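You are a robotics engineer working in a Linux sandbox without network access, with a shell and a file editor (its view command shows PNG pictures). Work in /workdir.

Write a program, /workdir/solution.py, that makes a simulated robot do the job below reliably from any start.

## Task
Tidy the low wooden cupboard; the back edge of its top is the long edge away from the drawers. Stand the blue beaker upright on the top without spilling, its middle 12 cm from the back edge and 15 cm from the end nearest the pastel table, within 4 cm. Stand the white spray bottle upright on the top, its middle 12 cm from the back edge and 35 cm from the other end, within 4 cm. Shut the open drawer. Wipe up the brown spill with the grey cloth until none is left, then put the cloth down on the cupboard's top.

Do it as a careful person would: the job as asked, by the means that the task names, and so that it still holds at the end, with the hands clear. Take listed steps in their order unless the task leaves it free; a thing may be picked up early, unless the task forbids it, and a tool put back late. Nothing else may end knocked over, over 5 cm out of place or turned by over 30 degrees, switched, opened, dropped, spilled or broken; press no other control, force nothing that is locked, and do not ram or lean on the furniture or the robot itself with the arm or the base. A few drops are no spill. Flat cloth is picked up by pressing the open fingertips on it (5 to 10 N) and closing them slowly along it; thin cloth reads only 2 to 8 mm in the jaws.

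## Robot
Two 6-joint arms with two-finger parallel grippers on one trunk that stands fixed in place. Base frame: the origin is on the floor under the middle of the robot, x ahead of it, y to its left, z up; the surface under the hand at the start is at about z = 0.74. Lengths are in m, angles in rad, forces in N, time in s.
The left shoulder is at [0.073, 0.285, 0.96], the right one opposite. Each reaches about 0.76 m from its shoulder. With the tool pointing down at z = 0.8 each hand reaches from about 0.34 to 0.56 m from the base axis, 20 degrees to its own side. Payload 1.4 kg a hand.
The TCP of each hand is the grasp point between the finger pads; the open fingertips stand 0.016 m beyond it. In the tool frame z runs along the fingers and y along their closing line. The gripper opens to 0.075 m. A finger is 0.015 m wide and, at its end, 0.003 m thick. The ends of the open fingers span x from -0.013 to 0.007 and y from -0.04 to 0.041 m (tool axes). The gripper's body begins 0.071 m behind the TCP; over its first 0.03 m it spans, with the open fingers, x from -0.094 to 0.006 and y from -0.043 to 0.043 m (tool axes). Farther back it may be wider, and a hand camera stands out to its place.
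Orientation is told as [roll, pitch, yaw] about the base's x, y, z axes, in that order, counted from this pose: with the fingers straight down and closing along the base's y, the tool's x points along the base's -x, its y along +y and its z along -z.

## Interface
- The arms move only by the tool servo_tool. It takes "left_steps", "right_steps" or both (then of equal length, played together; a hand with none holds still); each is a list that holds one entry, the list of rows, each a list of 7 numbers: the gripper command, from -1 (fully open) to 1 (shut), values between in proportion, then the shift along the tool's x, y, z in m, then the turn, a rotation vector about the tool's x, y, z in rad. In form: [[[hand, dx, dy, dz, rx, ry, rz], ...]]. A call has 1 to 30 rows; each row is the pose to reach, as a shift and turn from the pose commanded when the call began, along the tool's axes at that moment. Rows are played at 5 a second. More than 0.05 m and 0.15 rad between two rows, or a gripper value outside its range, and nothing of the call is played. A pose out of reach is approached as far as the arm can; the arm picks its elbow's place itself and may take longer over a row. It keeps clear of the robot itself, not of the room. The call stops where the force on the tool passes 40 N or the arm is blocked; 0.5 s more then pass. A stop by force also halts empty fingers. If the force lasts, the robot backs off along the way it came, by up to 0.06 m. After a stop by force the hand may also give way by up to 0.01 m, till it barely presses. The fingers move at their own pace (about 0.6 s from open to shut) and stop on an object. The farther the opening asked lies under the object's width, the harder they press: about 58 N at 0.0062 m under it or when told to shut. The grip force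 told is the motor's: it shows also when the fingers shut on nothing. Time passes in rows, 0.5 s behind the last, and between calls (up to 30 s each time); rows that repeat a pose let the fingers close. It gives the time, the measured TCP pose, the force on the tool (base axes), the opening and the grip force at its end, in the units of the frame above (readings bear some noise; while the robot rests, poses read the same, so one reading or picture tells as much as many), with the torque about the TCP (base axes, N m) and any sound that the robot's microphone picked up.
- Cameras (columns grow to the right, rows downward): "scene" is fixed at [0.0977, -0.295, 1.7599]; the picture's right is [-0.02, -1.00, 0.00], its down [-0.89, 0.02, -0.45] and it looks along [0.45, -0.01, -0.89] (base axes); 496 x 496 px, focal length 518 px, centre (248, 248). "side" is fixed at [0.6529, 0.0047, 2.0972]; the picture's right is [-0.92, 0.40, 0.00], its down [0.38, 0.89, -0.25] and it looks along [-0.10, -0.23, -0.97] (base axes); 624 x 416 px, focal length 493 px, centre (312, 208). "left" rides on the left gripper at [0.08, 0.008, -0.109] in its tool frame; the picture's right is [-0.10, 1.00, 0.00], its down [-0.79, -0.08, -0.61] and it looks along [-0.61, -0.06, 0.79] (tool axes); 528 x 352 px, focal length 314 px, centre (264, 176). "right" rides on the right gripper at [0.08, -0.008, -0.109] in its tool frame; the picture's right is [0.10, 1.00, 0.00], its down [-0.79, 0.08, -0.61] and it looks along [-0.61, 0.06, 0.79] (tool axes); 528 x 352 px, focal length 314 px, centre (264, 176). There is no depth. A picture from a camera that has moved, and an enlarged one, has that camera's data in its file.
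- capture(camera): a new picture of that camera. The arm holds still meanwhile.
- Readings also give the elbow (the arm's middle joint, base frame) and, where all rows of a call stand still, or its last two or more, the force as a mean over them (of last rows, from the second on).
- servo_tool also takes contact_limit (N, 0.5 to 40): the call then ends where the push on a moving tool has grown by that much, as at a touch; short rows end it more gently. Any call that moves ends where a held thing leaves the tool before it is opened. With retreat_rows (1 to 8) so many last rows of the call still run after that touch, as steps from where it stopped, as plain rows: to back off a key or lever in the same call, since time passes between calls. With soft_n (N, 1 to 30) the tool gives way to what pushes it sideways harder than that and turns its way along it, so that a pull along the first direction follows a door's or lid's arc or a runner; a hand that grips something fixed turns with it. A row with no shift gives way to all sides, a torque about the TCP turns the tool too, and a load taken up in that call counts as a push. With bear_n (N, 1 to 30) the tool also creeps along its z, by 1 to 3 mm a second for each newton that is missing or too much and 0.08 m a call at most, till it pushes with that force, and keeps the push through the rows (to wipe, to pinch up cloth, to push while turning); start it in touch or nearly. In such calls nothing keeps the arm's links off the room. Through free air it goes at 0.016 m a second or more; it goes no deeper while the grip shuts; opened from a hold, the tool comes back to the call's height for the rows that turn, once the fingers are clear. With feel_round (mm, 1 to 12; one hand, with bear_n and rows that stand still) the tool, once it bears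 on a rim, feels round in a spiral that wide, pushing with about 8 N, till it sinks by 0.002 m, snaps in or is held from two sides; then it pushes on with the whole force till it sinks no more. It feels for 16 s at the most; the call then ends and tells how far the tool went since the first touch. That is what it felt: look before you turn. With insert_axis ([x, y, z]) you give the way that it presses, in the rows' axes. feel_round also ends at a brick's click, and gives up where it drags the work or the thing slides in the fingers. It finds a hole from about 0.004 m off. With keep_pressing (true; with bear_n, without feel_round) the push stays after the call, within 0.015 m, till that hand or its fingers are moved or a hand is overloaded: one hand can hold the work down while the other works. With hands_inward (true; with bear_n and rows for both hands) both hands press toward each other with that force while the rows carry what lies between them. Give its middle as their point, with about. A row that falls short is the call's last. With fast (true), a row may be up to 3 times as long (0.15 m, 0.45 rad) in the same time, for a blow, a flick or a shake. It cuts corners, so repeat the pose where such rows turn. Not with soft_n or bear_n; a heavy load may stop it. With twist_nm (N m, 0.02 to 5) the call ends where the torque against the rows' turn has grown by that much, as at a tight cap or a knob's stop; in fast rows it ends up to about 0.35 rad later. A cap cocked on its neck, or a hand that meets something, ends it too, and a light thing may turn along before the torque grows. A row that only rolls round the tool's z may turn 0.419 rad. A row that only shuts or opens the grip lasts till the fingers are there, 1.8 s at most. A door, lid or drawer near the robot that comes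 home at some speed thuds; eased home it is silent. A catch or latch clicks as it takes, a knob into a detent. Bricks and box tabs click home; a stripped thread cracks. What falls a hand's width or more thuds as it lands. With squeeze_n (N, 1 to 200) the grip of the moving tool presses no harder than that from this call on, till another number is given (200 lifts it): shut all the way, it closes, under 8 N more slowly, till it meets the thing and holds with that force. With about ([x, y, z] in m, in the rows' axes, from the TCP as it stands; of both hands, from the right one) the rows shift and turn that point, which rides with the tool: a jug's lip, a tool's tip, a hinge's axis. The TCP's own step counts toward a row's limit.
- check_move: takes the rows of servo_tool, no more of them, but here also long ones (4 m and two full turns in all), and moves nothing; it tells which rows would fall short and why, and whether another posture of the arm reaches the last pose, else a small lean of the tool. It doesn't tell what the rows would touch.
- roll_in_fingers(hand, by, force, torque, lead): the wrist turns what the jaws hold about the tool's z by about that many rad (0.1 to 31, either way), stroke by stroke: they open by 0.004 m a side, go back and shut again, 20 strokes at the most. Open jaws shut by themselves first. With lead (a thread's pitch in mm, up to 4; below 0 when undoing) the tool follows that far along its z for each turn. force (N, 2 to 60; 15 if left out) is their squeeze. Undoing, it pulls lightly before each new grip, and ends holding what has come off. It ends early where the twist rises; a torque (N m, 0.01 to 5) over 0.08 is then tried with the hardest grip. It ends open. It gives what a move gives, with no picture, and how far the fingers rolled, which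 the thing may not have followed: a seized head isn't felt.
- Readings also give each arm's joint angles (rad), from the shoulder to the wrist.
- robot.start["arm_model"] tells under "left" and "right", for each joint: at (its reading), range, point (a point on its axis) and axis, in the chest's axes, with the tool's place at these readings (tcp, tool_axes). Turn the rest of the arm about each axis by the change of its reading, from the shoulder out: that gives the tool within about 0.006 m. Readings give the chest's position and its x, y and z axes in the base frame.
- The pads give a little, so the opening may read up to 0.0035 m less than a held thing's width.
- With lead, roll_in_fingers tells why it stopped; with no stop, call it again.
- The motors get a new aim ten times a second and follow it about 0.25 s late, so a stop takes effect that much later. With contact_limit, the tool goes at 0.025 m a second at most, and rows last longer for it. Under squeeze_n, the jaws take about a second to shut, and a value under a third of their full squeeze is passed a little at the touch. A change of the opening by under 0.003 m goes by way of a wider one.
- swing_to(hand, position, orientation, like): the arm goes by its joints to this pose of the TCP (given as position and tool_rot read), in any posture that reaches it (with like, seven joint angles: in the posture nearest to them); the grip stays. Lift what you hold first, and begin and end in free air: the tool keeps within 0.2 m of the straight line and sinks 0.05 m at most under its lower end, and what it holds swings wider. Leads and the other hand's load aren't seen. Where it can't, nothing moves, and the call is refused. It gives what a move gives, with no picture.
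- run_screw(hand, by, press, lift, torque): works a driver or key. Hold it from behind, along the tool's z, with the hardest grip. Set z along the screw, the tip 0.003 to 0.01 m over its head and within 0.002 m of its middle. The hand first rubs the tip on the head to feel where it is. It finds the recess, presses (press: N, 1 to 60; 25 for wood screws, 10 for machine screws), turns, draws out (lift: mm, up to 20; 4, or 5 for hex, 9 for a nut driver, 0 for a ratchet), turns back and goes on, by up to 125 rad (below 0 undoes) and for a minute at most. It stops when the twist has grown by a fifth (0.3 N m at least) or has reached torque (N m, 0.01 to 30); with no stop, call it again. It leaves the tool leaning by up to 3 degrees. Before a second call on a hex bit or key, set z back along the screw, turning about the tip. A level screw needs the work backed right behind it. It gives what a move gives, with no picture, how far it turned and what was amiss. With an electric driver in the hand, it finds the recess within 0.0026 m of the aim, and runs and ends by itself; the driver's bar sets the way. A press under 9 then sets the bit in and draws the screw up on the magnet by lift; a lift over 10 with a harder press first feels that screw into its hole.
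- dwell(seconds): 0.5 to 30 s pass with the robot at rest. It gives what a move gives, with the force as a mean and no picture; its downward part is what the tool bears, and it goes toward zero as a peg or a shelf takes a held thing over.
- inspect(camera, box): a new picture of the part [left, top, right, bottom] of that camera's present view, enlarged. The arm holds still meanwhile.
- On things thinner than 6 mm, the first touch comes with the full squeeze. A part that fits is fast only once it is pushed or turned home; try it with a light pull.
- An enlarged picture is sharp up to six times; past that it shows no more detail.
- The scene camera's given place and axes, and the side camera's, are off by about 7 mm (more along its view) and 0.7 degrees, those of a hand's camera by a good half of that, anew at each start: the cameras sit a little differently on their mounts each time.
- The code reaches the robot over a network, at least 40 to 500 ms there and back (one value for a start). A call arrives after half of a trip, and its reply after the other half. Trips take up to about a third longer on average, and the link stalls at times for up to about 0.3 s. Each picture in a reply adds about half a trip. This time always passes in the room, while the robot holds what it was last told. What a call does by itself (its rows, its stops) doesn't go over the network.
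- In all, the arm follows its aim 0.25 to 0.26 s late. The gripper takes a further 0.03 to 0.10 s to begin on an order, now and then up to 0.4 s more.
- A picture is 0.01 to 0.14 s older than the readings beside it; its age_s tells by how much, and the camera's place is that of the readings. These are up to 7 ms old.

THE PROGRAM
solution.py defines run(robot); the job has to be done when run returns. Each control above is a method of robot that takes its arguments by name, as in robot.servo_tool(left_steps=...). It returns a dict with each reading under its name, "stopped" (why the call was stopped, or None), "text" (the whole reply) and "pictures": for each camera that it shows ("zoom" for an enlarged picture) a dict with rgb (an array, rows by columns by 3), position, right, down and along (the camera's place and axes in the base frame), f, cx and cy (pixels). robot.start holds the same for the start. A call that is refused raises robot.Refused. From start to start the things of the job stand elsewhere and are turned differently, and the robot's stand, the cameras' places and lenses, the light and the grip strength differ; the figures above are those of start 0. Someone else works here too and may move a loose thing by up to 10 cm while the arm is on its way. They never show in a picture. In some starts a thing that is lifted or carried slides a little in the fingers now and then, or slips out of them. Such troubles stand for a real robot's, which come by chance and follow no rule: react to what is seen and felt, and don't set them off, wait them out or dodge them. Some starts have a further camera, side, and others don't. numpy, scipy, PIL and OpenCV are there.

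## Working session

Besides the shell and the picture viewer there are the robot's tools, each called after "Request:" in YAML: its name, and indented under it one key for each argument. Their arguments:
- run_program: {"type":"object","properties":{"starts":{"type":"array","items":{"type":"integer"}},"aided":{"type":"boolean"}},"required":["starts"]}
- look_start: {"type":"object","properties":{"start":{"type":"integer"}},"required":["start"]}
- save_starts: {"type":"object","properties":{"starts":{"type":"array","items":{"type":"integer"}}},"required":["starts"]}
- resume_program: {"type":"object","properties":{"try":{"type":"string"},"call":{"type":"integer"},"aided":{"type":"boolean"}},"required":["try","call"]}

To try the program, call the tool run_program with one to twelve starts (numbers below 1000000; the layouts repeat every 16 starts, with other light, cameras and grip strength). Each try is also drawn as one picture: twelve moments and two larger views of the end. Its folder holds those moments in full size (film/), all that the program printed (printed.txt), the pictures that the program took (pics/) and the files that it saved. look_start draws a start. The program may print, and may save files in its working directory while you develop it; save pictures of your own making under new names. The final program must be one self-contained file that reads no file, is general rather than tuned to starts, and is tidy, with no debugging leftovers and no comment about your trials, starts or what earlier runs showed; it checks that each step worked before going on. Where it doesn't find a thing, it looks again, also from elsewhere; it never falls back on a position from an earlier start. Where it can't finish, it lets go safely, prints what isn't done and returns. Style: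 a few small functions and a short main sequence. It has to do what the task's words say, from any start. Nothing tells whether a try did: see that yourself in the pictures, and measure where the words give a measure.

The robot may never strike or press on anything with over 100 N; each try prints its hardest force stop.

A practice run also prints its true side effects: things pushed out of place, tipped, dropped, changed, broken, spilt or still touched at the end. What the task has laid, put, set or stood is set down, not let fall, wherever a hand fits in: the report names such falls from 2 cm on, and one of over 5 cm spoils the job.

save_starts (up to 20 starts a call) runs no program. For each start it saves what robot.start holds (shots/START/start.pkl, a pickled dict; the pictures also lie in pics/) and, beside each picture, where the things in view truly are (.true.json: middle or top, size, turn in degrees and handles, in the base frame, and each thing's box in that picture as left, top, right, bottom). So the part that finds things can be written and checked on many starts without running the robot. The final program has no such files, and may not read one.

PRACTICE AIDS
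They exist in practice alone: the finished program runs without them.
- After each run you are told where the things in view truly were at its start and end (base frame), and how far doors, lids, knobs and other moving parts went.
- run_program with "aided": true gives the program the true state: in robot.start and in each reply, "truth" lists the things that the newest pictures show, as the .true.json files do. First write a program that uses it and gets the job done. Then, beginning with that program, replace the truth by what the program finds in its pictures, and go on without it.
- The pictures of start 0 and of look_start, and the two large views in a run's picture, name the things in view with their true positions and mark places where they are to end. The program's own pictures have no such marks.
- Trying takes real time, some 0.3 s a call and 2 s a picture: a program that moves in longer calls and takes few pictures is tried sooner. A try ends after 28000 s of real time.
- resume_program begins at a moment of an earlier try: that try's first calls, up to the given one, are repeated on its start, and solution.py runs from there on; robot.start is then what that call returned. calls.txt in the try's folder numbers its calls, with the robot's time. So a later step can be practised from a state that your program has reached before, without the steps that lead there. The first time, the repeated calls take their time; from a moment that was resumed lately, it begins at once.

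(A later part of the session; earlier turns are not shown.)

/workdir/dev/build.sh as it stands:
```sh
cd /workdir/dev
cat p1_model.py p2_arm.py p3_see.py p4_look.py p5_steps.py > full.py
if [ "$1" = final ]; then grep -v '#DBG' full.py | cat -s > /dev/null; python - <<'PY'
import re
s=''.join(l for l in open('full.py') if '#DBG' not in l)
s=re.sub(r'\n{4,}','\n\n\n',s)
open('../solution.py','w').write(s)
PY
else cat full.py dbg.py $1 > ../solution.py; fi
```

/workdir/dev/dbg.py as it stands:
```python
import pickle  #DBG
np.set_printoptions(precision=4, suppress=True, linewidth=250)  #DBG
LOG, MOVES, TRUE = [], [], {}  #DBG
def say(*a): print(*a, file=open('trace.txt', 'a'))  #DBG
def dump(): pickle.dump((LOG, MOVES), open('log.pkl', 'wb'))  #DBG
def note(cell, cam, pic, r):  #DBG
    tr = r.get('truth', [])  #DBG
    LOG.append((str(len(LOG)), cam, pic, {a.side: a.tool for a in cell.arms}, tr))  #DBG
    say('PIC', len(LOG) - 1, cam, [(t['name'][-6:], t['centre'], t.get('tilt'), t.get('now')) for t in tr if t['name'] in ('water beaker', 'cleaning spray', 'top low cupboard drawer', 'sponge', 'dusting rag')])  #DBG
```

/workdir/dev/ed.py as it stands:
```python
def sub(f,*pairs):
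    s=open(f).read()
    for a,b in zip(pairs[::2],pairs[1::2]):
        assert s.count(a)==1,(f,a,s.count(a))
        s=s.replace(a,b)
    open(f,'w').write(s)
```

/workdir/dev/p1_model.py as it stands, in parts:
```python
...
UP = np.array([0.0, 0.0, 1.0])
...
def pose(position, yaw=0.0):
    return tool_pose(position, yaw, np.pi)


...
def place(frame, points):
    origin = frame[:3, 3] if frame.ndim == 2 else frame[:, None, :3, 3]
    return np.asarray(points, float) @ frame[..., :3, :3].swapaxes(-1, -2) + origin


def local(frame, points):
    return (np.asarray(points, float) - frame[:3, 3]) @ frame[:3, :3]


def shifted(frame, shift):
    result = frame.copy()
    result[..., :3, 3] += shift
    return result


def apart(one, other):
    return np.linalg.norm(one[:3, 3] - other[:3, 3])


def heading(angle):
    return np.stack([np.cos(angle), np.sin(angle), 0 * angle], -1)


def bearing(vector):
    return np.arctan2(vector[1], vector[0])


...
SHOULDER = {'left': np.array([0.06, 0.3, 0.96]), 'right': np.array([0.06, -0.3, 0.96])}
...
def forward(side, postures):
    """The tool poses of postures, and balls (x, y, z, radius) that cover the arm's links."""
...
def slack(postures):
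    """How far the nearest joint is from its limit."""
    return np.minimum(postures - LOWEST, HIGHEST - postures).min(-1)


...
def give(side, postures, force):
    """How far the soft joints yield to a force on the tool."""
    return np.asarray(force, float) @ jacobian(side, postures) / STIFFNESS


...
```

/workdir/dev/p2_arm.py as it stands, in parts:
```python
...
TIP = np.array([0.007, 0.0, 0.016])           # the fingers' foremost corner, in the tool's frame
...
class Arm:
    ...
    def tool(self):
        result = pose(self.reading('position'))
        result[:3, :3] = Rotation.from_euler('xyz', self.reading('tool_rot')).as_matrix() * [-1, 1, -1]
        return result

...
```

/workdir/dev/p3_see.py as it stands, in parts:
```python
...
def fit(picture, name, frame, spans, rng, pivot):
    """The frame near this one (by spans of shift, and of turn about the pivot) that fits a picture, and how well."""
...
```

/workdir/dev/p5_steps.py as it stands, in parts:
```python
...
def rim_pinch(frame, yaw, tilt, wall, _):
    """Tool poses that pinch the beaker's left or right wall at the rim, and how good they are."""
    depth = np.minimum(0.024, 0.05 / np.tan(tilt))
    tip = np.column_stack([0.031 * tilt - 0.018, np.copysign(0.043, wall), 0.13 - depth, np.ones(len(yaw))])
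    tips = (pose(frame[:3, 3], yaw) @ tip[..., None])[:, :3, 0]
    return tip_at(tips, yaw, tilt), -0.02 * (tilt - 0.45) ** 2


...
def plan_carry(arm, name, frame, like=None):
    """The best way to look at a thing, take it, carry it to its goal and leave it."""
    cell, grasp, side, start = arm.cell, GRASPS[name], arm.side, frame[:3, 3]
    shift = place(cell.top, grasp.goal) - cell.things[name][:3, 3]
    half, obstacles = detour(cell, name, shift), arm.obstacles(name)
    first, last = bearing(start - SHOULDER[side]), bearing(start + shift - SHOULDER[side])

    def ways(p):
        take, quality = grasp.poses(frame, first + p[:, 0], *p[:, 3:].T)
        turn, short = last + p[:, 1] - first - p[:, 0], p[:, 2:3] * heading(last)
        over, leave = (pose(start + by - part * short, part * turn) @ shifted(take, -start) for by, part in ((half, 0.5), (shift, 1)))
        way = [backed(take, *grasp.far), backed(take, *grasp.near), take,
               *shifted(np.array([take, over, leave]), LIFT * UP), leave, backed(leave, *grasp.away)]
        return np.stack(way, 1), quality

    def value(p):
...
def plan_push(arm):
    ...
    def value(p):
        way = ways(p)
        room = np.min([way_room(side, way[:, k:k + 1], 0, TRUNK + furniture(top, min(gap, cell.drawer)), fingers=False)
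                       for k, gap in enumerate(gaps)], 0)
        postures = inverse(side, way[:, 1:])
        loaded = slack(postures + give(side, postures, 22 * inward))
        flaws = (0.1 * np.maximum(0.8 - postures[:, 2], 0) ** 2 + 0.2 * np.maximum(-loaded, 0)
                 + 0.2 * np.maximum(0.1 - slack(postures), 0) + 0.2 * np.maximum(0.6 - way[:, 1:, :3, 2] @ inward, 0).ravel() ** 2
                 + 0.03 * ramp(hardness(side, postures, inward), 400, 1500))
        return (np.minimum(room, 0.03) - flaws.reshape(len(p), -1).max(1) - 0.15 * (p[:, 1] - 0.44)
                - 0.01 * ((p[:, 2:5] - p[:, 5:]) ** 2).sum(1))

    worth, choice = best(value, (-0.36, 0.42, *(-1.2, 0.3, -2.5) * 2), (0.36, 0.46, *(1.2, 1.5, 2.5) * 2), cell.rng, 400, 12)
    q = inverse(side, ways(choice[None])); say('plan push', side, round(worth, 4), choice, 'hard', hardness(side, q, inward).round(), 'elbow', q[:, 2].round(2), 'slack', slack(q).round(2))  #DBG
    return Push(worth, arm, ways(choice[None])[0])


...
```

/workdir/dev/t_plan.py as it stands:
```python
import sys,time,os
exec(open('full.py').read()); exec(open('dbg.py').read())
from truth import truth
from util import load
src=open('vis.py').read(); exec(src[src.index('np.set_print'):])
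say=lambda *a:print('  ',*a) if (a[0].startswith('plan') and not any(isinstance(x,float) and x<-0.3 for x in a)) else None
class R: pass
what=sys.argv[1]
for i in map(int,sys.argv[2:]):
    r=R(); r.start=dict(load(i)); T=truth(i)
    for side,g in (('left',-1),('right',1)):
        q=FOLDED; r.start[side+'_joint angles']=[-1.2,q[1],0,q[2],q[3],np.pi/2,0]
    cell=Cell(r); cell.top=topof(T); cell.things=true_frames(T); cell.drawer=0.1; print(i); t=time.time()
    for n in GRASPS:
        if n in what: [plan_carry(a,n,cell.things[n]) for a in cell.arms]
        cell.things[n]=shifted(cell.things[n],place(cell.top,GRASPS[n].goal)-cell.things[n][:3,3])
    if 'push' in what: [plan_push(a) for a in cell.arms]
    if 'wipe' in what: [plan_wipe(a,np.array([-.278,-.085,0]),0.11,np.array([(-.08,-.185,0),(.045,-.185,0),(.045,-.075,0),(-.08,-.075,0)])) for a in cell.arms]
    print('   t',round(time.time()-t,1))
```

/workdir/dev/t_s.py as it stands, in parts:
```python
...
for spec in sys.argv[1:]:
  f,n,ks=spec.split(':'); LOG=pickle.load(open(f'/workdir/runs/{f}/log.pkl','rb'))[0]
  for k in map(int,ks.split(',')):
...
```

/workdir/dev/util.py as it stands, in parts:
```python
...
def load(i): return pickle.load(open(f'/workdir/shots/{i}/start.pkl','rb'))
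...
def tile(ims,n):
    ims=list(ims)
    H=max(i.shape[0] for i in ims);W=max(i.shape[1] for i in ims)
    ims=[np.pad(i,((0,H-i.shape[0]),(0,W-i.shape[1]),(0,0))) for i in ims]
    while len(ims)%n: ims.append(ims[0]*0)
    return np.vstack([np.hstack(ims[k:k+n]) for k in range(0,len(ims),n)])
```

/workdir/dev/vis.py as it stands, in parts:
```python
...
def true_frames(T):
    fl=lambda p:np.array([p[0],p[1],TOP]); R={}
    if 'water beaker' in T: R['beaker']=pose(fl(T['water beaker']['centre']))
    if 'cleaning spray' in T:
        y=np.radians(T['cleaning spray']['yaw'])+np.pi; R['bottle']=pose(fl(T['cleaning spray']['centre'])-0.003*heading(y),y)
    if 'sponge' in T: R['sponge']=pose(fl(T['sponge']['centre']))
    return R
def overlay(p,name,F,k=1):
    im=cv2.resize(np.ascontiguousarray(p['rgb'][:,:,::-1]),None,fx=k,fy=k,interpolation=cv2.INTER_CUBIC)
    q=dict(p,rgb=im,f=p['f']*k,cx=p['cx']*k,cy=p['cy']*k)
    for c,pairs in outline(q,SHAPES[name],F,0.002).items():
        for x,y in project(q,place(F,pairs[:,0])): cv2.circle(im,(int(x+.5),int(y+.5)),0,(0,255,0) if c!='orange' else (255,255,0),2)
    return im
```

```bash
cd /workdir/dev; export OMP_NUM_THREADS=1; cat > sh.py <<'E'
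"""sh.py run:idx,idx ... -> v.png"""
import sys,pickle,cv2,numpy as np
from util import tile
ims=[]
for spec in sys.argv[1:]:
    f,ks=spec.split(':'); LOG=pickle.load(open(f'/workdir/runs/{f}/log.pkl','rb'))[0]
    for k in map(int,ks.split(',')):
        im=cv2.resize(LOG[k][2]['rgb'][:,:,::-1],(396,264),interpolation=cv2.INTER_AREA); cv2.putText(im,f'{f}:{k} {LOG[k][1]}',(2,258),0,0.5,(0,255,255),1); ims.append(im)
cv2.imwrite('v.png',tile(ims,4))
E
python sh.py 032_start23:4,6,7,8 032_start17:4,6,7,8 031_start7:2,4,5,6 031_start9:2,4,5,6; cd ../runs; for d in 030_start1 031_start7 031_start9; do echo == $d; awk '/STEP stand the beaker/,/STEP stand the bottle/' $d/trace.txt | grep -B2 -A1 -E "^    [lr] 30 t" | head -8 | sed -E "s/\('(drawer|ng rag|sponge| spray)[^)]*\),? ?//g" | cut -c1-140; done
```

```text
== 030_start1
== 031_start7
== 031_start9
```

View /workdir/dev/v.png

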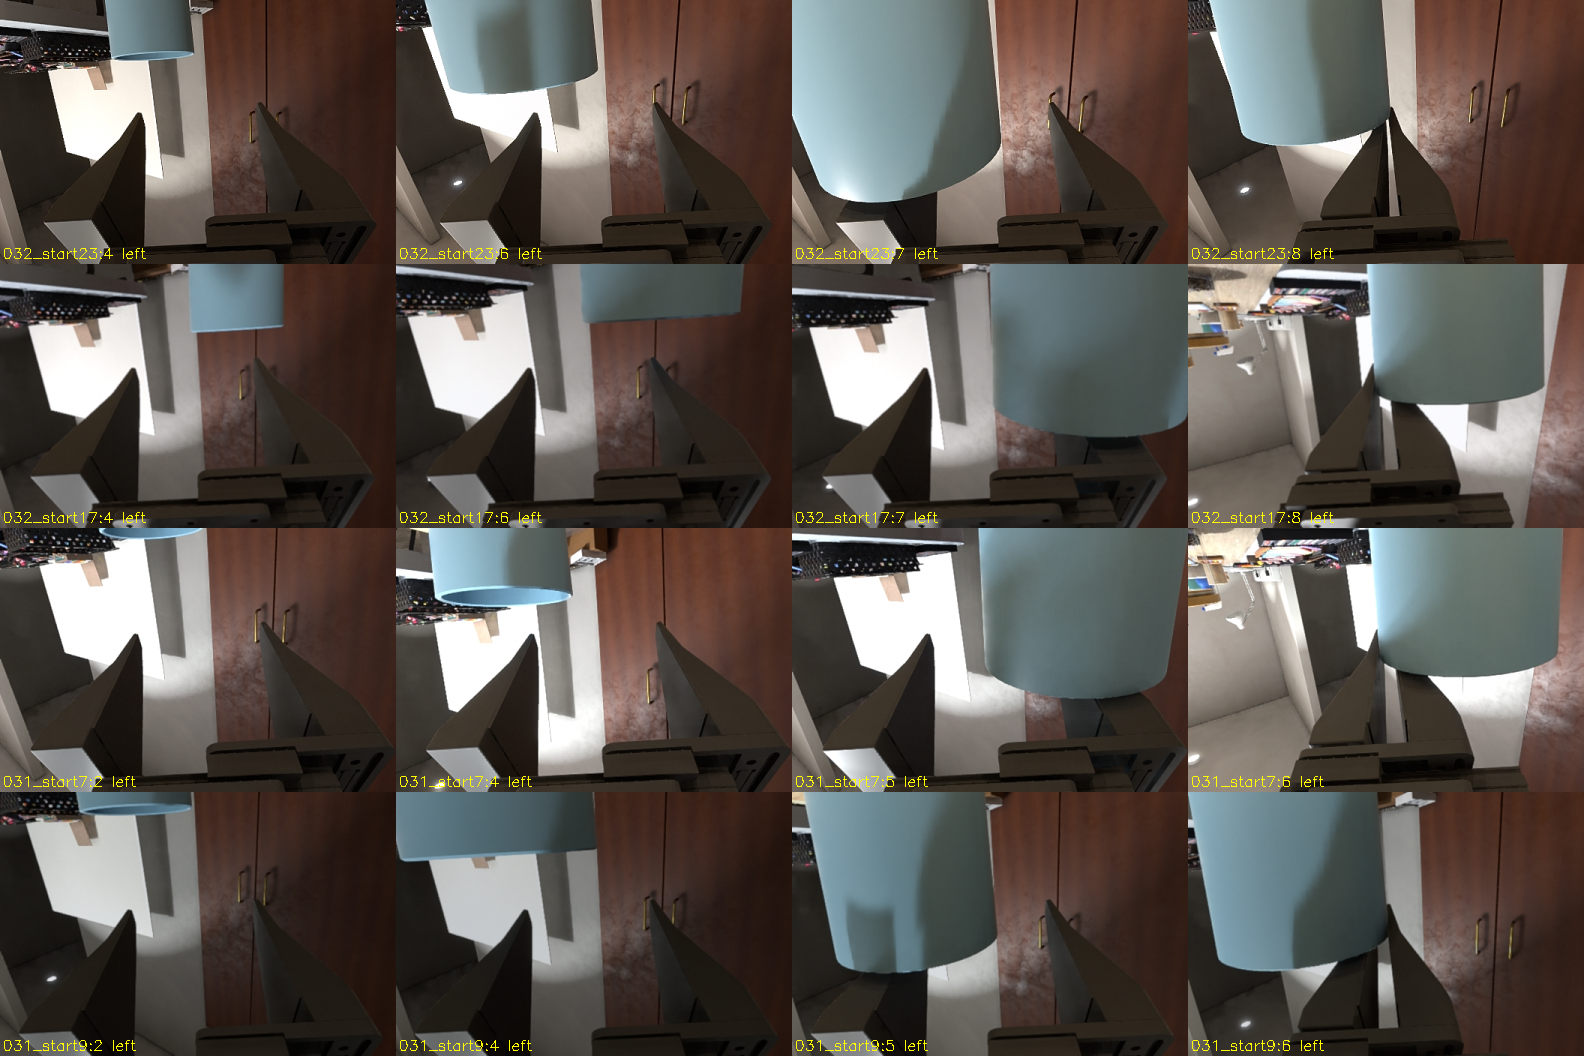

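```bash
cd /workdir/dev; export OMP_NUM_THREADS=1; cat > t_g.py <<'E'
"""fit beaker in hand pictures; print rim centre in tool coordinates (forward of tip, lateral, depth)"""
exec(open('vis.py').read())
rng=np.random.default_rng(0); ims=[]
for spec in sys.argv[1:]:
  f,ks=spec.split(':'); LOG=pickle.load(open(f'/workdir/runs/{f}/log.pkl','rb'))[0]
  for k in map(int,ks.split(',')):
    T={}
    for l in LOG[:k+1]: T.update({t['name']:t for t in l[4]})
    F=true_frames(T)['beaker']; piv=F[:3,3]+0.12*UP; p=LOG[k][2]; tool=LOG[k][3][LOG[k][1]]
    G,m=max((fit(p,'beaker',F,[.025,.025,.025,.12,.12,0],rng,piv) for _ in range(3)),key=lambda a:a[1])
    rim=place(G,(0,0,.13)); tip=place(tool,TIP); h=heading(bearing(tool[:3,2])); d=tip-rim
    # in the beaker's own axes
    dl=G[:3,:3].T@d; hl=heading(bearing(G[:3,:3].T@tool[:3,2]))
    print(f,k,round(m,2),'off',(1000*(place(G,local(F,piv))-piv)).round(),'tip fwd,lat,depth',(1000*np.array([dl@hl,np.cross(hl,dl)[2],-dl[2]])).round(),'tilt',round(np.arccos(-G[:3,2]@tool[:3,2]),2),round(np.arccos(-tool[2,2]),2))
    im=overlay(p,'beaker',G); im=cv2.resize(im,(396,264),interpolation=cv2.INTER_AREA); ims.append(im)
cv2.imwrite('v.png',tile(ims,4))
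E
python t_g.py 032_start23:4,6,7,8 032_start17:4,6,7,8 031_start7:2,4,5,6 031_start9:2,4,5,6; for d in 030_start1 031_start7 031_start9; do grep -E "OFF beaker|plan beaker left" ../runs/$d/trace.txt | tail -2 | cut -c1-100;  grep -B2 -A1 -E "^    [lr] 30 t" ../runs/$d/trace.txt | grep -B1 -A0 -E "30 t.*gap 0.0[01]" | head -2 | cut -c1-120; done
```

```text
032_start23 4 0.56 off [12.  1. -9.] tip fwd,lat,depth [-129.   51.  -43.] tilt 1.12 1.12
032_start23 6 0.36 off [16. -2. -3.] tip fwd,lat,depth [-20.  46. -14.] tilt 1.37 1.32
032_start23 7 0.3 off [13. -1.  1.] tip fwd,lat,depth [26. 42. 16.] tilt 1.32 1.33
032_start23 8 0.44 off [10. -3.  0.] tip fwd,lat,depth [-5. 44. 10.] tilt 1.28 1.33
032_start17 4 0.7 off [ 4.  1. 17.] tip fwd,lat,depth [-102.  -36.  -22.] tilt 1.16 1.24
032_start17 6 0.44 off [ 4.  1. 14.] tip fwd,lat,depth [-11. -39. -27.] tilt 1.2 1.28
032_start17 7 0.48 off [-4.  3.  9.] tip fwd,lat,depth [ 27. -49.  17.] tilt 1.18 1.26
032_start17 8 0.31 off [ 2. -0. 13.] tip fwd,lat,depth [  5. -39.  11.] tilt 1.21 1.26
031_start7 2 0.72 off [-14.   7.  -8.] tip fwd,lat,depth [-80.  28. -64.] tilt 1.29 1.23
031_start7 4 0.59 off [ 3.  2. -8.] tip fwd,lat,depth [-28.  61. -26.] tilt 1.04 1.01
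031_start7 5 0.5 off [ 5.  1. -8.] tip fwd,lat,depth [ 19. -42.  13.] tilt 1.28 1.25
031_start7 6 0.45 off [ 3.  3. -5.] tip fwd,lat,depth [ 12. -41.  12.] tilt 1.2 1.25
031_start9 2 0.73 off [-3. -5.  5.] tip fwd,lat,depth [-73.  49. -54.] tilt 1.27 1.3
031_start9 4 0.59 off [-5. -5.  5.] tip fwd,lat,depth [ 23.  43. -26.] tilt 1.21 1.23
031_start9 5 0.57 off [ 1. -5.  6.] tip fwd,lat,depth [ 9. 44. 25.] tilt 1.17 1.19
031_start9 6 0.65 off [ 0. -6.  7.] tip fwd,lat,depth [14. 46. 23.] tilt 1.16 1.17
plan beaker left 0.0205 [-0.0008  0.1758  0.004   1.1062  0.6319  0.    ] gap [0.014] room [0.0666] 
OFF beaker [-0.0241 -0.0093 -0.    ]
    l 1 t 57.8 [0.6658, 0.5184, 0.8806] err [ 2. -1.  2.] F [-1.9, -1.1, 1.1] gap 0.0059 q [ 0.37  0.86  1.4  -0.23 -0.0
    l 30 t 64.6 [0.7566, 0.3436, 0.8812] err [-3.  3.  3.] F [4.8, 0.7, 5.6] gap 0.0058 q [ 0.04  1.11  0.91  0.02  0.12
plan beaker left 0.0156 [-0.0001 -0.2002  0.0065  1.2417 -0.1208  0.    ] gap [0.014] room [0.0452] 
OFF beaker [ 0.0124 -0.0046 -0.    ]
    l 1 t 54.4 [0.7823, 0.3802, 0.8595] err [ 1. -1.  3.] F [-2.6, 0.2, 2.3] gap 0.0116 q [ 0.09  1.24  0.85 -0.2   0.08
    l 30 t 61.1 [0.7861, 0.2523, 0.8654] err [ 1. -2.  9.] F [-5.2, -0.3, 3.8] gap 0.0066 q [-0.03  1.25  0.81 -0.16 -0.
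plan beaker left 0.0175 [0.0018 0.1994 0.0057 1.1928 0.5977 0.    ] gap [0.014] room [0.0419] elbow 
OFF beaker [-0.0093 -0.0036  0.    ]
    l 1 t 56.6 [0.6901, 0.454, 0.8688] err [ 2. -0.  1.] F [-1.6, -1.7, 1.1] gap 0.007 q [ 0.26  0.89  1.46 -0.4  -0.08 
    l 30 t 63.4 [0.7757, 0.3373, 0.8698] err [-1.  3.  2.] F [-5.7, -0.6, 2.3] gap 0.0069 q [ 0.02  1.21  0.8  -0.04  0.
```

View /workdir/dev/v.png

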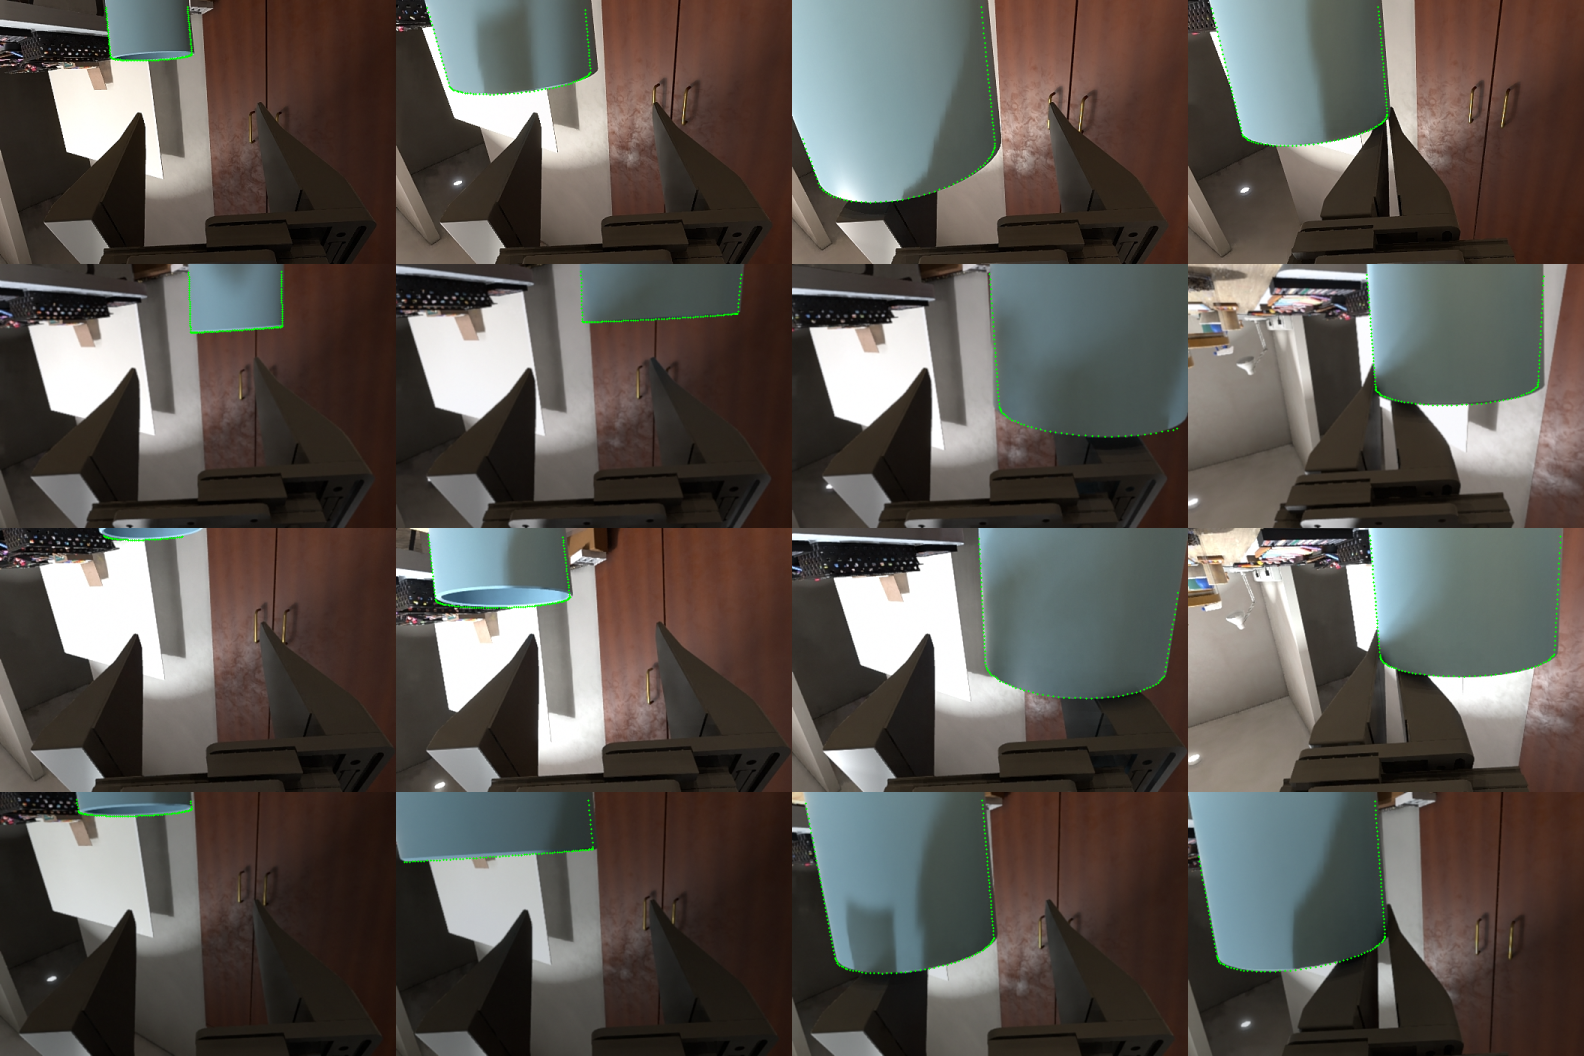

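```bash
cd /workdir/runs; for s in 21 29; do awk '/STEP shut/,/STEP wipe/' 032_start$s/trace.txt | grep -v PIC | sed -E 's/ err \[[^]]*\]//; s/ gap 0.0 / /; s/; the commanded.*//' | cut -c1-210 | grep -v "gap 0.07"; done
```

```text
STEP shut the drawer
drawer edge 0.6557899 0.104
spot beaker 0.39 [0.3089 0.1122 0.    ]
spot bottle 0.27 [-0.0966  0.1084  0.    ]
spot sponge 0.24 [ 0.2976 -0.0401 -0.    ]
plan push left -0.1077 [ 0.2041  0.46   -0.4212  0.8031  0.8558 -0.3246  0.7465  1.0227] hard [1841. 2826. 4090. 5219.] elbow [1.7  1.46 1.16 0.69] slack [0.25 0.25 0.19 0.02]
plan push right 0.0201 [-0.1382  0.4585  0.7429  0.6655 -0.7474  0.4454  0.9892 -0.8513] hard [201. 292. 391. 499.] elbow [0.88 1.01 1.06 1.05] slack [0.15 0.16 0.14 0.1 ]
    r 30 t 188.9 [0.5884, -0.3047, 0.9019] F [-4.8, -0.8, 0.4] q [-0.01  0.62  1.42  0.47 -0.08  0.27] lag [ 10. -16.  23.   5.   3.   3.]   
    r 19 t 193.4 [0.4281, -0.1014, 0.4668] F [-4.5, -4.8, 7.6] q [ 0.68  1.83  0.88  0.36 -0.65  0.73] lag [ 11. -20.  -1.  24.  17.   8.]   
    r 1 t 194.3 [0.4282, -0.1013, 0.4668] F [-1.7, -3.1, 5.1] q [ 0.68  1.83  0.88  0.36 -0.65  0.72] lag [ 11. -20.  -1.  24.  17.   6.]   
    r 1 t 195.2 [0.4281, -0.1067, 0.4605] F [-0.4, 0.5, 0.4] q [ 0.68  1.85  0.88  0.34 -0.66  0.73] lag [ 16. -18.   1.  14.  15.  12.]   
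    r 1 t 196.3 [0.4262, -0.1106, 0.4593] F [-6.6, -4.0, 7.8] q [ 0.67  1.86  0.88  0.34 -0.67  0.72] lag [ 19. -14.   2.  16.  12.  15.]   
    r 2 t 197.4 [0.4242, -0.1278, 0.4568] F [0.7, 1.3, -1.1] q [ 0.65  1.85  0.93  0.31 -0.69  0.72] lag [19. -9.  6. 13. 15. 12.]   
    r 2 t 198.5 [0.4213, -0.1455, 0.4552] F [-1.5, -0.1, 1.3] q [ 0.63  1.85  0.97  0.28 -0.73  0.72] lag [20. -8. 10. 13. 10. 13.]   
    r 3 t 199.8 [0.4214, -0.1651, 0.4542] F [2.3, 4.1, -4.3] q [ 0.6   1.85  1.02  0.24 -0.77  0.72] lag [16. -8. 17.  5. 15. 13.]   
    r 3 t 201.1 [0.4256, -0.1666, 0.4538] F [-2.4, 4.7, 0.1] q [ 0.6   1.85  1.02  0.22 -0.77  0.72] lag [ 37. -11.  -8.  10.  48.  22.]   
    r 3 t 202.5 [0.4265, -0.1678, 0.4537] F [-0.7, 8.6, -2.1] q [ 0.6   1.85  1.02  0.22 -0.78  0.73] lag [ 49. -20. -18. -25.  78.  39.]   
    r 3 t 203.8 [0.4263, -0.1694, 0.4535] F [-3.9, 7.4, 4.0] q [ 0.59  1.85  1.02  0.22 -0.78  0.73] lag [ 61. -29. -27. -59. 109.  47.]   
    r 3 t 205.1 [0.4255, -0.1717, 0.4533] F [-2.4, 13.4, 0.4] q [ 0.59  1.84  1.04  0.19 -0.79  0.73] lag [  78.  -47.  -13. -115.  149.   59.]   
    r 3 t 206.6 [0.4251, -0.1731, 0.4536] F [-3.7, 13.5, 1.4] q [ 0.59  1.84  1.04  0.2  -0.79  0.73] lag [  90.  -55.  -27. -139.  180.   69.]   
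    r 3 t 208.4 [0.4244, -0.174, 0.4473] F [0.6, 0.8, -0.7] q [ 0.57  1.85  1.03  0.19 -0.75  0.74] lag [  96.  -56.  -45. -176.  257.   90.]  stopped in row 3 (right hand): the arm was blocked (hand on somethi
    r 19 t 213.4 [0.4215, -0.1947, 0.4445] F [-0.1, 0.7, 0.7] q [ 0.54  1.86  1.06  0.16 -0.77  0.72] lag [  74.  -63.  -19. -239.  278.   79.]  stopped in row 19 (right hand): the arm was blocked (hand on some
    r 19 t 218.4 [0.4186, -0.214, 0.4429] F [0.2, 0.7, -0.6] q [ 0.51  1.87  1.07  0.16 -0.8   0.71] lag [  72.  -58.  -24. -207.  287.   78.]  stopped in row 19 (right hand): the arm was blocked (hand on somet
    r 18 t 222.7 [0.4178, -0.2423, 0.4503] F [0.7, 14.3, -5.5] q [ 0.47  1.87  1.1   0.15 -0.88  0.68] lag [  70.  -68.    2. -189.  239.   50.]   ['stops so far: 3']
    r 3 t 224.2 [0.418, -0.2688, 0.4495] F [-2.4, 15.3, -0.4] q [ 0.42  1.89  1.1   0.11 -0.93  0.64] lag [  76.  -67.   13. -176.  242.   34.]   ['heard: click', 'stops so far: 3']
    r 4 t 225.7 [0.4192, -0.2637, 0.4467] F [-2.1, 3.9, -0.5] q [ 0.43  1.88  1.13  0.06 -0.91  0.63] lag [ 22. -24.  28. -41.  33.  -5.]   ['stops so far: 3']
    r 9 t 228.1 [0.4341, -0.1272, 0.4604] F [-3.1, -3.8, 4.7] q [ 0.65  1.89  0.83  0.38 -0.73  0.7 ] lag [ -2.  16. -48.  49. -51.  -8.]   ['stops so far: 3']
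drawer edge 0.083130695 0.226
STEP wipe up the spill and put the cloth down
STEP shut the drawer
drawer edge 0.50386477 0.10200000000000001
spot beaker 0.36 [ 0.2963  0.1236 -0.    ]
spot bottle 0.29 [-0.1026  0.1185  0.    ]
spot sponge 0.26 [ 0.2803 -0.0344  0.    ]
plan push left -0.0864 [ 0.1943  0.4598  0.0483  0.8316 -0.1707  0.0935  0.8152 -0.16  ] hard [1738. 2580. 3499. 4262.] elbow [1.75 1.5  1.23 0.82] slack [0.26 0.26 0.21 0.08]
plan push right 0.0219 [-0.1414  0.4538  0.6609  0.5648 -0.9906  0.4263  0.9837 -0.9638] hard [193. 274. 370. 482.] elbow [0.77 0.95 1.01 1.01] slack [0.13 0.16 0.15 0.1 ]
    r 30 t 190.5 [0.5669, -0.2532, 0.902] F [-11.6, -2.7, -1.5] q [ 0.18  0.74  1.15  0.84 -0.38  0.46] lag [  4. -18.  35.  -4.   1.  -3.]   
    r 17 t 194.6 [0.4226, -0.1026, 0.4704] F [4.3, 3.5, -4.8] q [ 0.66  1.86  0.79  0.49 -0.56  0.56] lag [  5. -13.  20.  -1.   9.   9.]   
    r 1 t 195.5 [0.4218, -0.1021, 0.4702] F [1.6, 0.3, -1.3] q [ 0.66  1.86  0.79  0.49 -0.56  0.56] lag [  7. -13.  20.  -1.   9.   9.]   
    r 1 t 196.5 [0.424, -0.1043, 0.4689] F [-6.7, -5.4, 7.6] q [ 0.66  1.87  0.77  0.5  -0.57  0.56] lag [ 9. -9. 16.  6.  7. 16.]   
    r 2 t 197.6 [0.4189, -0.118, 0.4631] F [5.1, 4.8, -7.0] q [ 0.65  1.87  0.81  0.46 -0.6   0.56] lag [12.  4. 14.  2.  8.  8.]   
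    r 2 t 198.7 [0.418, -0.1347, 0.4614] F [3.9, 3.7, -5.3] q [ 0.64  1.87  0.85  0.44 -0.64  0.57] lag [11. 11.  4. 10. 10.  4.]   
    r 2 t 199.8 [0.4182, -0.1496, 0.4603] F [1.1, 2.2, -3.1] q [ 0.62  1.87  0.88  0.41 -0.68  0.59] lag [ 14.  21. -12.  22.   7.  11.]   
    r 2 t 200.8 [0.417, -0.1577, 0.4577] F [2.6, 3.9, -5.2] q [ 0.61  1.86  0.94  0.35 -0.7   0.59] lag [23. 12.  9. -9. 29.  7.]   
    r 1 t 201.7 [0.4179, -0.1586, 0.4582] F [-3.6, 1.2, 2.1] q [ 0.61  1.86  0.94  0.36 -0.7   0.61] lag [29. 11. -5.  5. 45. 20.]   
    r 3 t 203.1 [0.4186, -0.1602, 0.4587] F [-1.2, 5.5, -0.3] q [ 0.61  1.86  0.94  0.35 -0.71  0.61] lag [ 42.  -3.  -7. -36.  76.  30.]   
    r 3 t 204.3 [0.4189, -0.1616, 0.4589] F [-3.9, 6.1, 2.3] q [ 0.6   1.85  0.95  0.35 -0.71  0.61] lag [ 56. -14. -17. -66. 118.  41.]   
    r 3 t 205.7 [0.4191, -0.1626, 0.4589] F [-2.4, 11.8, -0.3] q [ 0.6   1.85  0.95  0.35 -0.71  0.61] lag [  68.  -24.  -25. -100.  151.   50.]   
    r 3 t 207.0 [0.419, -0.164, 0.4587] F [-5.4, 12.6, 5.4] q [ 0.6   1.85  0.95  0.35 -0.71  0.62] lag [  86.  -34.  -36. -128.  194.   66.]   
    r 3 t 208.2 [0.4174, -0.1705, 0.4584] F [-3.1, 15.5, 1.4] q [ 0.59  1.85  0.96  0.35 -0.72  0.62] lag [  87.  -44.  -37. -156.  228.   78.]   
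    r 1 t 209.1 [0.4173, -0.1776, 0.4585] F [-1.0, 15.1, 2.0] q [ 0.57  1.85  0.97  0.34 -0.73  0.62] lag [  85.  -47.  -35. -151.  235.   74.]   
    r 1 t 210.0 [0.4184, -0.1803, 0.4588] F [-2.6, 14.7, 1.6] q [ 0.57  1.86  0.97  0.34 -0.74  0.62] lag [  87.  -45.  -42. -143.  235.   79.]   
    r 3 t 212.0 [0.4217, -0.1892, 0.4543] F [0.3, 1.0, -0.4] q [ 0.55  1.86  0.98  0.31 -0.74  0.64] lag [  81.  -50.  -42. -202.  273.   98.]  stopped in row 3 (right hand): the arm was blocked (hand on someth
    r 18 t 216.3 [0.4181, -0.2137, 0.4558] F [0.8, 15.6, -5.9] q [ 0.52  1.86  1.02  0.28 -0.8   0.61] lag [  68.  -50.  -15. -202.  241.   69.]   ['stops so far: 1']
    r 3 t 217.7 [0.4195, -0.2381, 0.4569] F [-1.4, 10.8, 1.0] q [ 0.48  1.87  1.04  0.25 -0.87  0.61] lag [  65.  -54.   -2. -196.  227.   57.]   ['stops so far: 1']
    r 3 t 219.0 [0.4191, -0.2625, 0.4577] F [0.0, 14.1, -4.4] q [ 0.44  1.89  1.04  0.22 -0.93  0.6 ] lag [  60.  -57.    8. -177.  222.   46.]   ['heard: click', 'stops so far: 1']
    r 4 t 220.5 [0.4214, -0.2573, 0.4568] F [1.1, 4.0, -3.5] q [ 0.44  1.88  1.04  0.21 -0.92  0.59] lag [ 13. -13.  18. -19.  18.  -4.]   ['stops so far: 1']
    r 8 t 222.8 [0.4281, -0.1136, 0.4718] F [-6.4, -6.0, 7.5] q [ 0.66  1.89  0.73  0.53 -0.61  0.55] lag [  4.   8. -22.  41. -39.  -3.]   ['stops so far: 1']
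drawer edge 0.05458429 0.202
STEP wipe up the spill and put the cloth down
```

View /workdir/runs/032_start21/film.png

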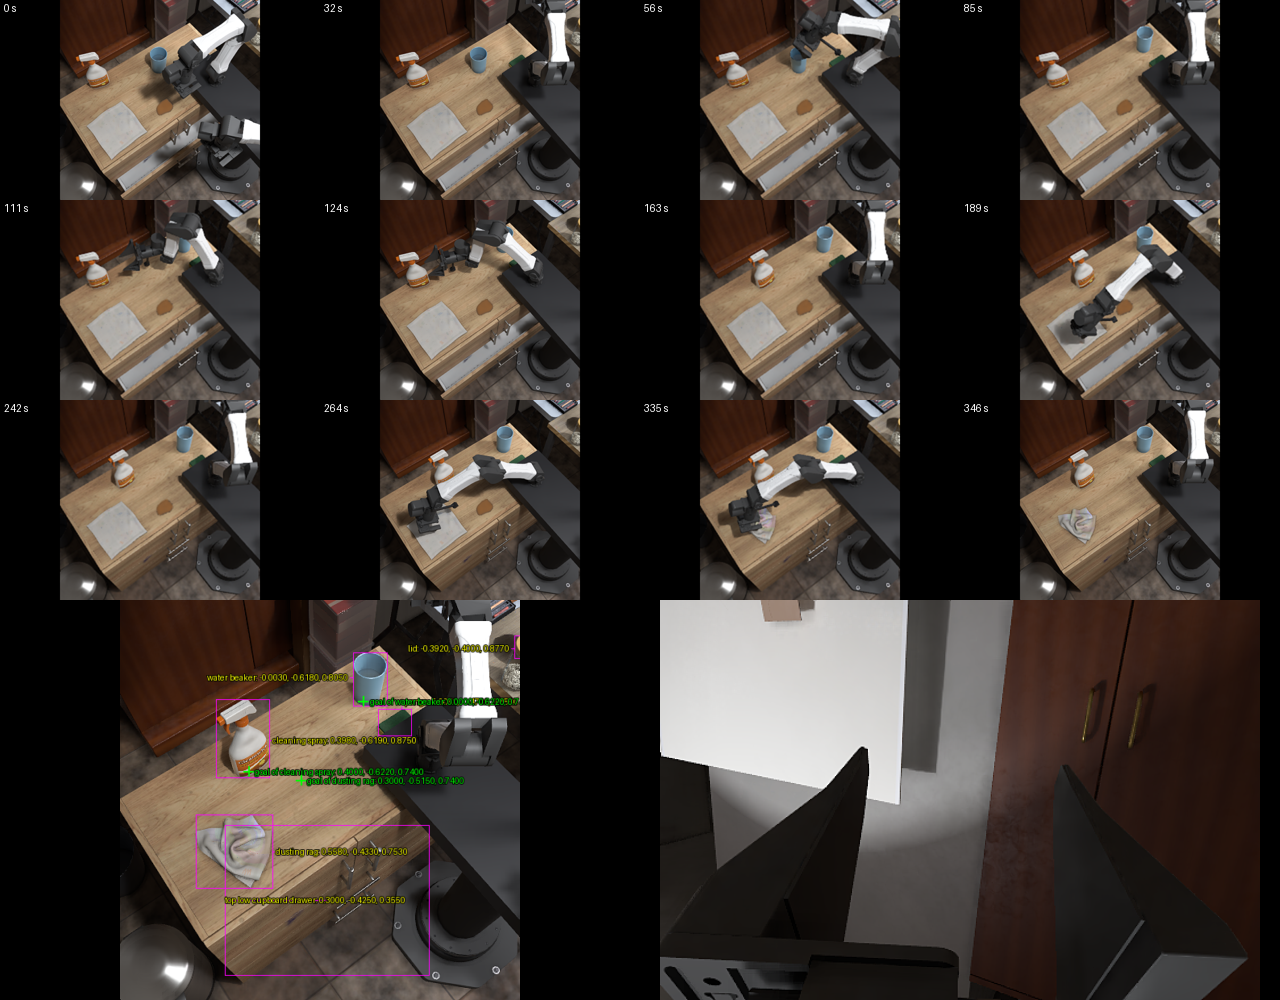

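```bash
cd /workdir/dev; export OMP_NUM_THREADS=1; python - <<'E'
from ed import sub
sub('p5_steps.py',"""'slack', slack(q).round(2))  #DBG""","""'slack', slack(q).round(2), 'give', np.abs(give(side, q, 20 * inward)).max(1).round(2))  #DBG""",
"""tip = np.column_stack([0.031 * tilt - 0.018, np.copysign""","""tip = np.column_stack([np.minimum(0.031 * tilt - 0.018, 0.011), np.copysign""",
"""        over, leave = (pose(start + by - part * short, part * turn) @ shifted(take, -start) for by, part in ((half, 0.5), (shift, 1)))""",
"""        over, leave = (pose(axis + by - part * short, part * turn) @ shifted(take, -axis) for by, part in ((half, 0.5), (shift, 1)))""",
"""    first, last = bearing(start - SHOULDER[side]), bearing(start + shift - SHOULDER[side])
""","""    first, last = bearing(start - SHOULDER[side]), bearing(start + shift - SHOULDER[side])
    axis = start - arm.offset / 2             # the thing truly stands between where scene and hand show it
""")
E
bash build.sh; python t_plan.py push 0 1 2 4 8 10 11 | grep -v "left -0\|right -0" | cut -c1-230;  python t_plan.py beaker 1 7 9 10 | cut -c1-200
python - <<'E'
from ed import sub
sub('p5_steps.py',"""        loaded = slack(postures + give(side, postures, 22 * inward))
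        flaws = (0.1 * np.maximum(0.8 - postures[:, 2], 0) ** 2 + 0.2 * np.maximum(-loaded, 0)
                 + 0.2 * np.maximum(0.1 - slack(postures), 0) + 0.2 * np.maximum(0.6 - way[:, 1:, :3, 2] @ inward, 0).ravel() ** 2
""","""        lead = give(side, postures, 20 * inward)
        flaws = (0.1 * np.maximum(0.8 - postures[:, 2], 0) ** 2 + 0.2 * np.maximum(-slack(postures + 1.1 * lead), 0)
                 + 0.2 * np.maximum(0.1 - slack(postures), 0) + 0.4 * np.maximum(np.abs(lead).max(1) - 0.2, 0)
""")
E
bash build.sh; python t_plan.py push 0 1 2 4 8 10 11 | cut -c1-230
```

```text
0
   plan push right 0.0155 [-0.125  0.46   0.496  0.456 -0.979  0.284  0.9   -1.11 ] hard [265. 387. 504. 608.] elbow [1.17 1.22 1.2  1.13] slack [0.3  0.28 0.24 0.16] give [0.31 0.29 0.26 0.22]
   t 6.5
1
   plan push left 0.0182 [ 0.139  0.459 -0.27   0.552  1.295 -0.1    0.902  1.41 ] hard [378. 497. 595. 670.] elbow [1.26 1.24 1.19 1.09] slack [0.29 0.25 0.2  0.12] give [0.29 0.27 0.24 0.2 ]
   t 7.0
2
   t 6.5
4
   plan push right 0.0224 [-0.131  0.46   0.633  0.643 -0.866  0.372  0.948 -0.992] hard [194. 267. 345. 434.] elbow [0.73 0.89 0.94 0.95] slack [0.11 0.15 0.14 0.1 ] give [0.28 0.24 0.22 0.21]
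   t 5.6
8
   plan push right 0.0139 [-0.12   0.459  0.547  0.573 -0.895  0.342  0.867 -1.032] hard [311. 419. 509. 584.] elbow [1.02 1.05 1.02 0.93] slack [0.23 0.21 0.17 0.1 ] give [0.3  0.28 0.26 0.23]
   t 4.9
10
   plan push right 0.0182 [-0.151  0.457  0.274  0.517 -1.257  0.161  0.908 -1.319] hard [344. 469. 580. 673.] elbow [1.2  1.2  1.17 1.1 ] slack [0.28 0.25 0.2  0.13] give [0.29 0.27 0.24 0.2 ]
   t 5.2
11
   plan push right 0.0182 [-0.151  0.457  0.274  0.517 -1.257  0.161  0.908 -1.319] hard [344. 469. 580. 673.] elbow [1.2  1.2  1.17 1.1 ] slack [0.28 0.25 0.2  0.13] give [0.29 0.27 0.24 0.2 ]
   t 5.5
1
   plan beaker left 0.0173 [0.004 0.178 0.005 1.212 0.238 0.   ] turn 15 room [0.051] elbow [2.05 1.61 1.4  1.38 1.2  0.8  0.83 0.7 ]
   t 3.3
7
   plan beaker left 0.0173 [-0.003 -0.178  0.005  1.211 -0.743  0.   ] turn 10 room [0.037] elbow [1.78 1.24 0.93 0.91 0.9  0.8  0.83 0.7 ]
   t 2.6
9
   plan beaker left 0.0175 [-0.001  0.178  0.005  1.205  0.678  0.   ] turn 10 room [0.037] elbow [2.1  1.67 1.47 1.46 1.22 0.8  0.83 0.69]
   t 3.1
10
   plan beaker right 0.0281 [0.097 0.007 0.    0.748 0.714 0.   ] turn 341 room [0.067] elbow [1.36 1.03 0.91 0.84 1.42 1.63 1.67 1.52]
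   t 4.5
0
   plan push left -0.0576 [-0.24   0.46   0.277  0.822 -1.712  0.322  0.807 -1.679] hard [1216. 1676. 2496. 4508.] elbow [1.75 1.58 1.38 1.11] slack [0.09 0.13 0.13 0.08] give [0.3  0.31 0.31 0.32]
   plan push right -0.0134 [-0.123  0.459  0.465  0.491 -0.854  0.299  0.906 -1.085] hard [268. 392. 515. 627.] elbow [1.19 1.23 1.22 1.16] slack [0.31 0.28 0.24 0.17] give [0.31 0.29 0.26 0.22]
   t 6.1
1
   plan push left -0.0015 [ 0.137  0.46  -0.319  0.599  1.234 -0.21   0.98   1.271] hard [410. 561. 689. 778.] elbow [1.3  1.32 1.3  1.24] slack [0.3  0.26 0.21 0.14] give [0.28 0.26 0.23 0.18]
   plan push right -0.1049 [ 0.234  0.46   0.256  0.83  -1.208  0.348  0.789 -1.329] hard [ 1729.  2930.  5238. 11618.] elbow [1.68 1.44 1.16 0.73] slack [0.19 0.19 0.14 0.  ] give [0.35 0.35 0.35 0.36]
   t 5.4
2
   plan push left -0.0583 [-0.157  0.46   0.149  0.864 -1.146  0.277  0.886 -1.162] hard [1385. 1786. 2527. 4354.] elbow [1.74 1.56 1.35 1.09] slack [0.16 0.17 0.14 0.08] give [0.31 0.32 0.32 0.32]
   plan push right -0.0237 [ 0.005  0.459  0.119  0.352 -2.464  0.429  0.862 -2.5  ] hard [312. 481. 688. 874.] elbow [1.05 1.16 1.27 1.34] slack [0.22 0.2  0.17 0.08] give [0.27 0.24 0.21 0.18]
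   t 5.8
4
   plan push left -0.1563 [ 0.163  0.46  -0.009  0.647 -1.323  0.355  0.855 -1.514] hard [1381. 2050. 3361. 8003.] elbow [1.64 1.44 1.23 0.91] slack [0.29 0.22 0.14 0.01] give [0.37 0.36 0.34 0.32]
   plan push right 0.0134 [-0.173  0.46   0.892  0.907 -0.602  0.606  1.137 -0.705] hard [209. 308. 405. 503.] elbow [0.84 0.98 1.04 1.07] slack [0.1  0.12 0.11 0.08] give [0.26 0.22 0.22 0.21]
   t 5.9
8
   plan push left -0.1031 [-0.144  0.46  -0.423  0.845  0.972 -0.319  0.818  1.162] hard [ 1836.  2930.  5031. 11455.] elbow [1.67 1.43 1.15 0.73] slack [0.22 0.2  0.15 0.  ] give [0.36 0.36 0.36 0.36]
   plan push right -0.0123 [-0.118  0.46   0.599  0.582 -1.032  0.355  0.888 -1.134] hard [337. 451. 539. 604.] elbow [1.07 1.09 1.05 0.94] slack [0.24 0.22 0.17 0.09] give [0.29 0.27 0.25 0.22]
   t 4.5
10
   plan push left -0.1064 [-0.232  0.46  -0.447  0.897  0.993 -0.324  0.832  1.022] hard [ 1711.  2833.  5047. 10603.] elbow [1.66 1.42 1.15 0.72] slack [0.18 0.19 0.14 0.  ] give [0.34 0.35 0.36 0.36]
   plan push right -0.0015 [-0.124  0.46   0.257  0.527 -1.537  0.128  0.932 -1.473] hard [408. 548. 667. 757.] elbow [1.31 1.31 1.27 1.2 ] slack [0.3  0.26 0.21 0.13] give [0.28 0.26 0.23 0.19]
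   t 4.3
11
   plan push left -0.1064 [-0.232  0.46  -0.447  0.897  0.993 -0.324  0.832  1.022] hard [ 1711.  2833.  5047. 10603.] elbow [1.66 1.42 1.15 0.72] slack [0.18 0.19 0.14 0.  ] give [0.34 0.35 0.36 0.36]
   plan push right -0.0015 [-0.124  0.46   0.257  0.527 -1.537  0.128  0.932 -1.473] hard [408. 548. 667. 757.] elbow [1.31 1.31 1.27 1.2 ] slack [0.3  0.26 0.21 0.13] give [0.28 0.26 0.23 0.19]
   t 4.7
```

```bash
cd /workdir/dev; export OMP_NUM_THREADS=1; python - <<'E'
from ed import sub
sub('p5_steps.py',"""        lead = give(side, postures, 20 * inward)
        flaws = (0.1 * np.maximum(0.8 - postures[:, 2], 0) ** 2 + 0.2 * np.maximum(-slack(postures + 1.1 * lead), 0)
                 + 0.2 * np.maximum(0.1 - slack(postures), 0) + 0.4 * np.maximum(np.abs(lead).max(1) - 0.2, 0)
""","""        loaded = slack(postures + give(side, postures, 22 * inward))
        flaws = (0.1 * np.maximum(0.8 - postures[:, 2], 0) ** 2 + 0.2 * np.maximum(-loaded, 0)
                 + 0.2 * np.maximum(0.1 - slack(postures), 0) + 0.2 * np.maximum(0.6 - way[:, 1:, :3, 2] @ inward, 0).ravel() ** 2
""")
E
cat > t_b.py <<'E'
import glob
exec(open('vis.py').read())
for d in sorted(glob.glob('/workdir/runs/03[12]*')):
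    M=pickle.load(open(d+'/log.pkl','rb'))[1]; ok=[];bl=[]
    for side,before,rows,goal,q,_,F,Mo,st in M:
        a=forward(side,rows[-1])[0][0]; b=forward(side,q)[0][0]
        if b[2,3]>0.55: continue
        v=(round(1000*apart(a,b)),round(float(Rotation.from_matrix(a[:3,:3]@b[:3,:3].T).magnitude()),2),round(float(np.abs(rows[-1]-q).max()),2))
        (bl if st else ok).append(v)
    print(d[-11:],'max unblocked',np.max(ok,0),'blocked',bl)
E
python t_b.py
```

```text
031_start10 max unblocked [56.    0.24  0.22] blocked []
031_start11 max unblocked [67.    0.25  0.23] blocked []
031_start14 max unblocked [107.     0.4    0.23] blocked []
/031_start2 max unblocked [98.    0.35  0.28] blocked []
/031_start4 max unblocked [100.     0.36   0.22] blocked []
/031_start6 max unblocked [109.     0.38   0.2 ] blocked [(130, 0.49, 0.26), (120, 0.5, 0.26)]
/031_start7 max unblocked [74.    0.28  0.26] blocked []
/031_start9 max unblocked [65.    0.25  0.23] blocked []
032_start17 max unblocked [60.    0.25  0.23] blocked []
032_start19 max unblocked [63.    0.31  0.29] blocked []
032_start21 max unblocked [95.    0.38  0.24] blocked [(115, 0.43, 0.26), (113, 0.47, 0.28), (107, 0.45, 0.29)]
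032_start23 max unblocked [65.    0.27  0.24] blocked []
032_start24 max unblocked [70.    0.26  0.22] blocked []
032_start26 max unblocked [64.    0.26  0.23] blocked []
032_start28 max unblocked [73.    0.27  0.23] blocked []
032_start29 max unblocked [98.    0.4   0.24] blocked [(110, 0.45, 0.27)]
032_start30 max unblocked [104.     0.37   0.22] blocked []
032_start31 max unblocked [107.     0.41   0.23] blocked []
032_start36 max unblocked [102.     0.38   0.24] blocked [(118, 0.48, 0.31)]
/032_start6 max unblocked [107.     0.41   0.27] blocked []
```

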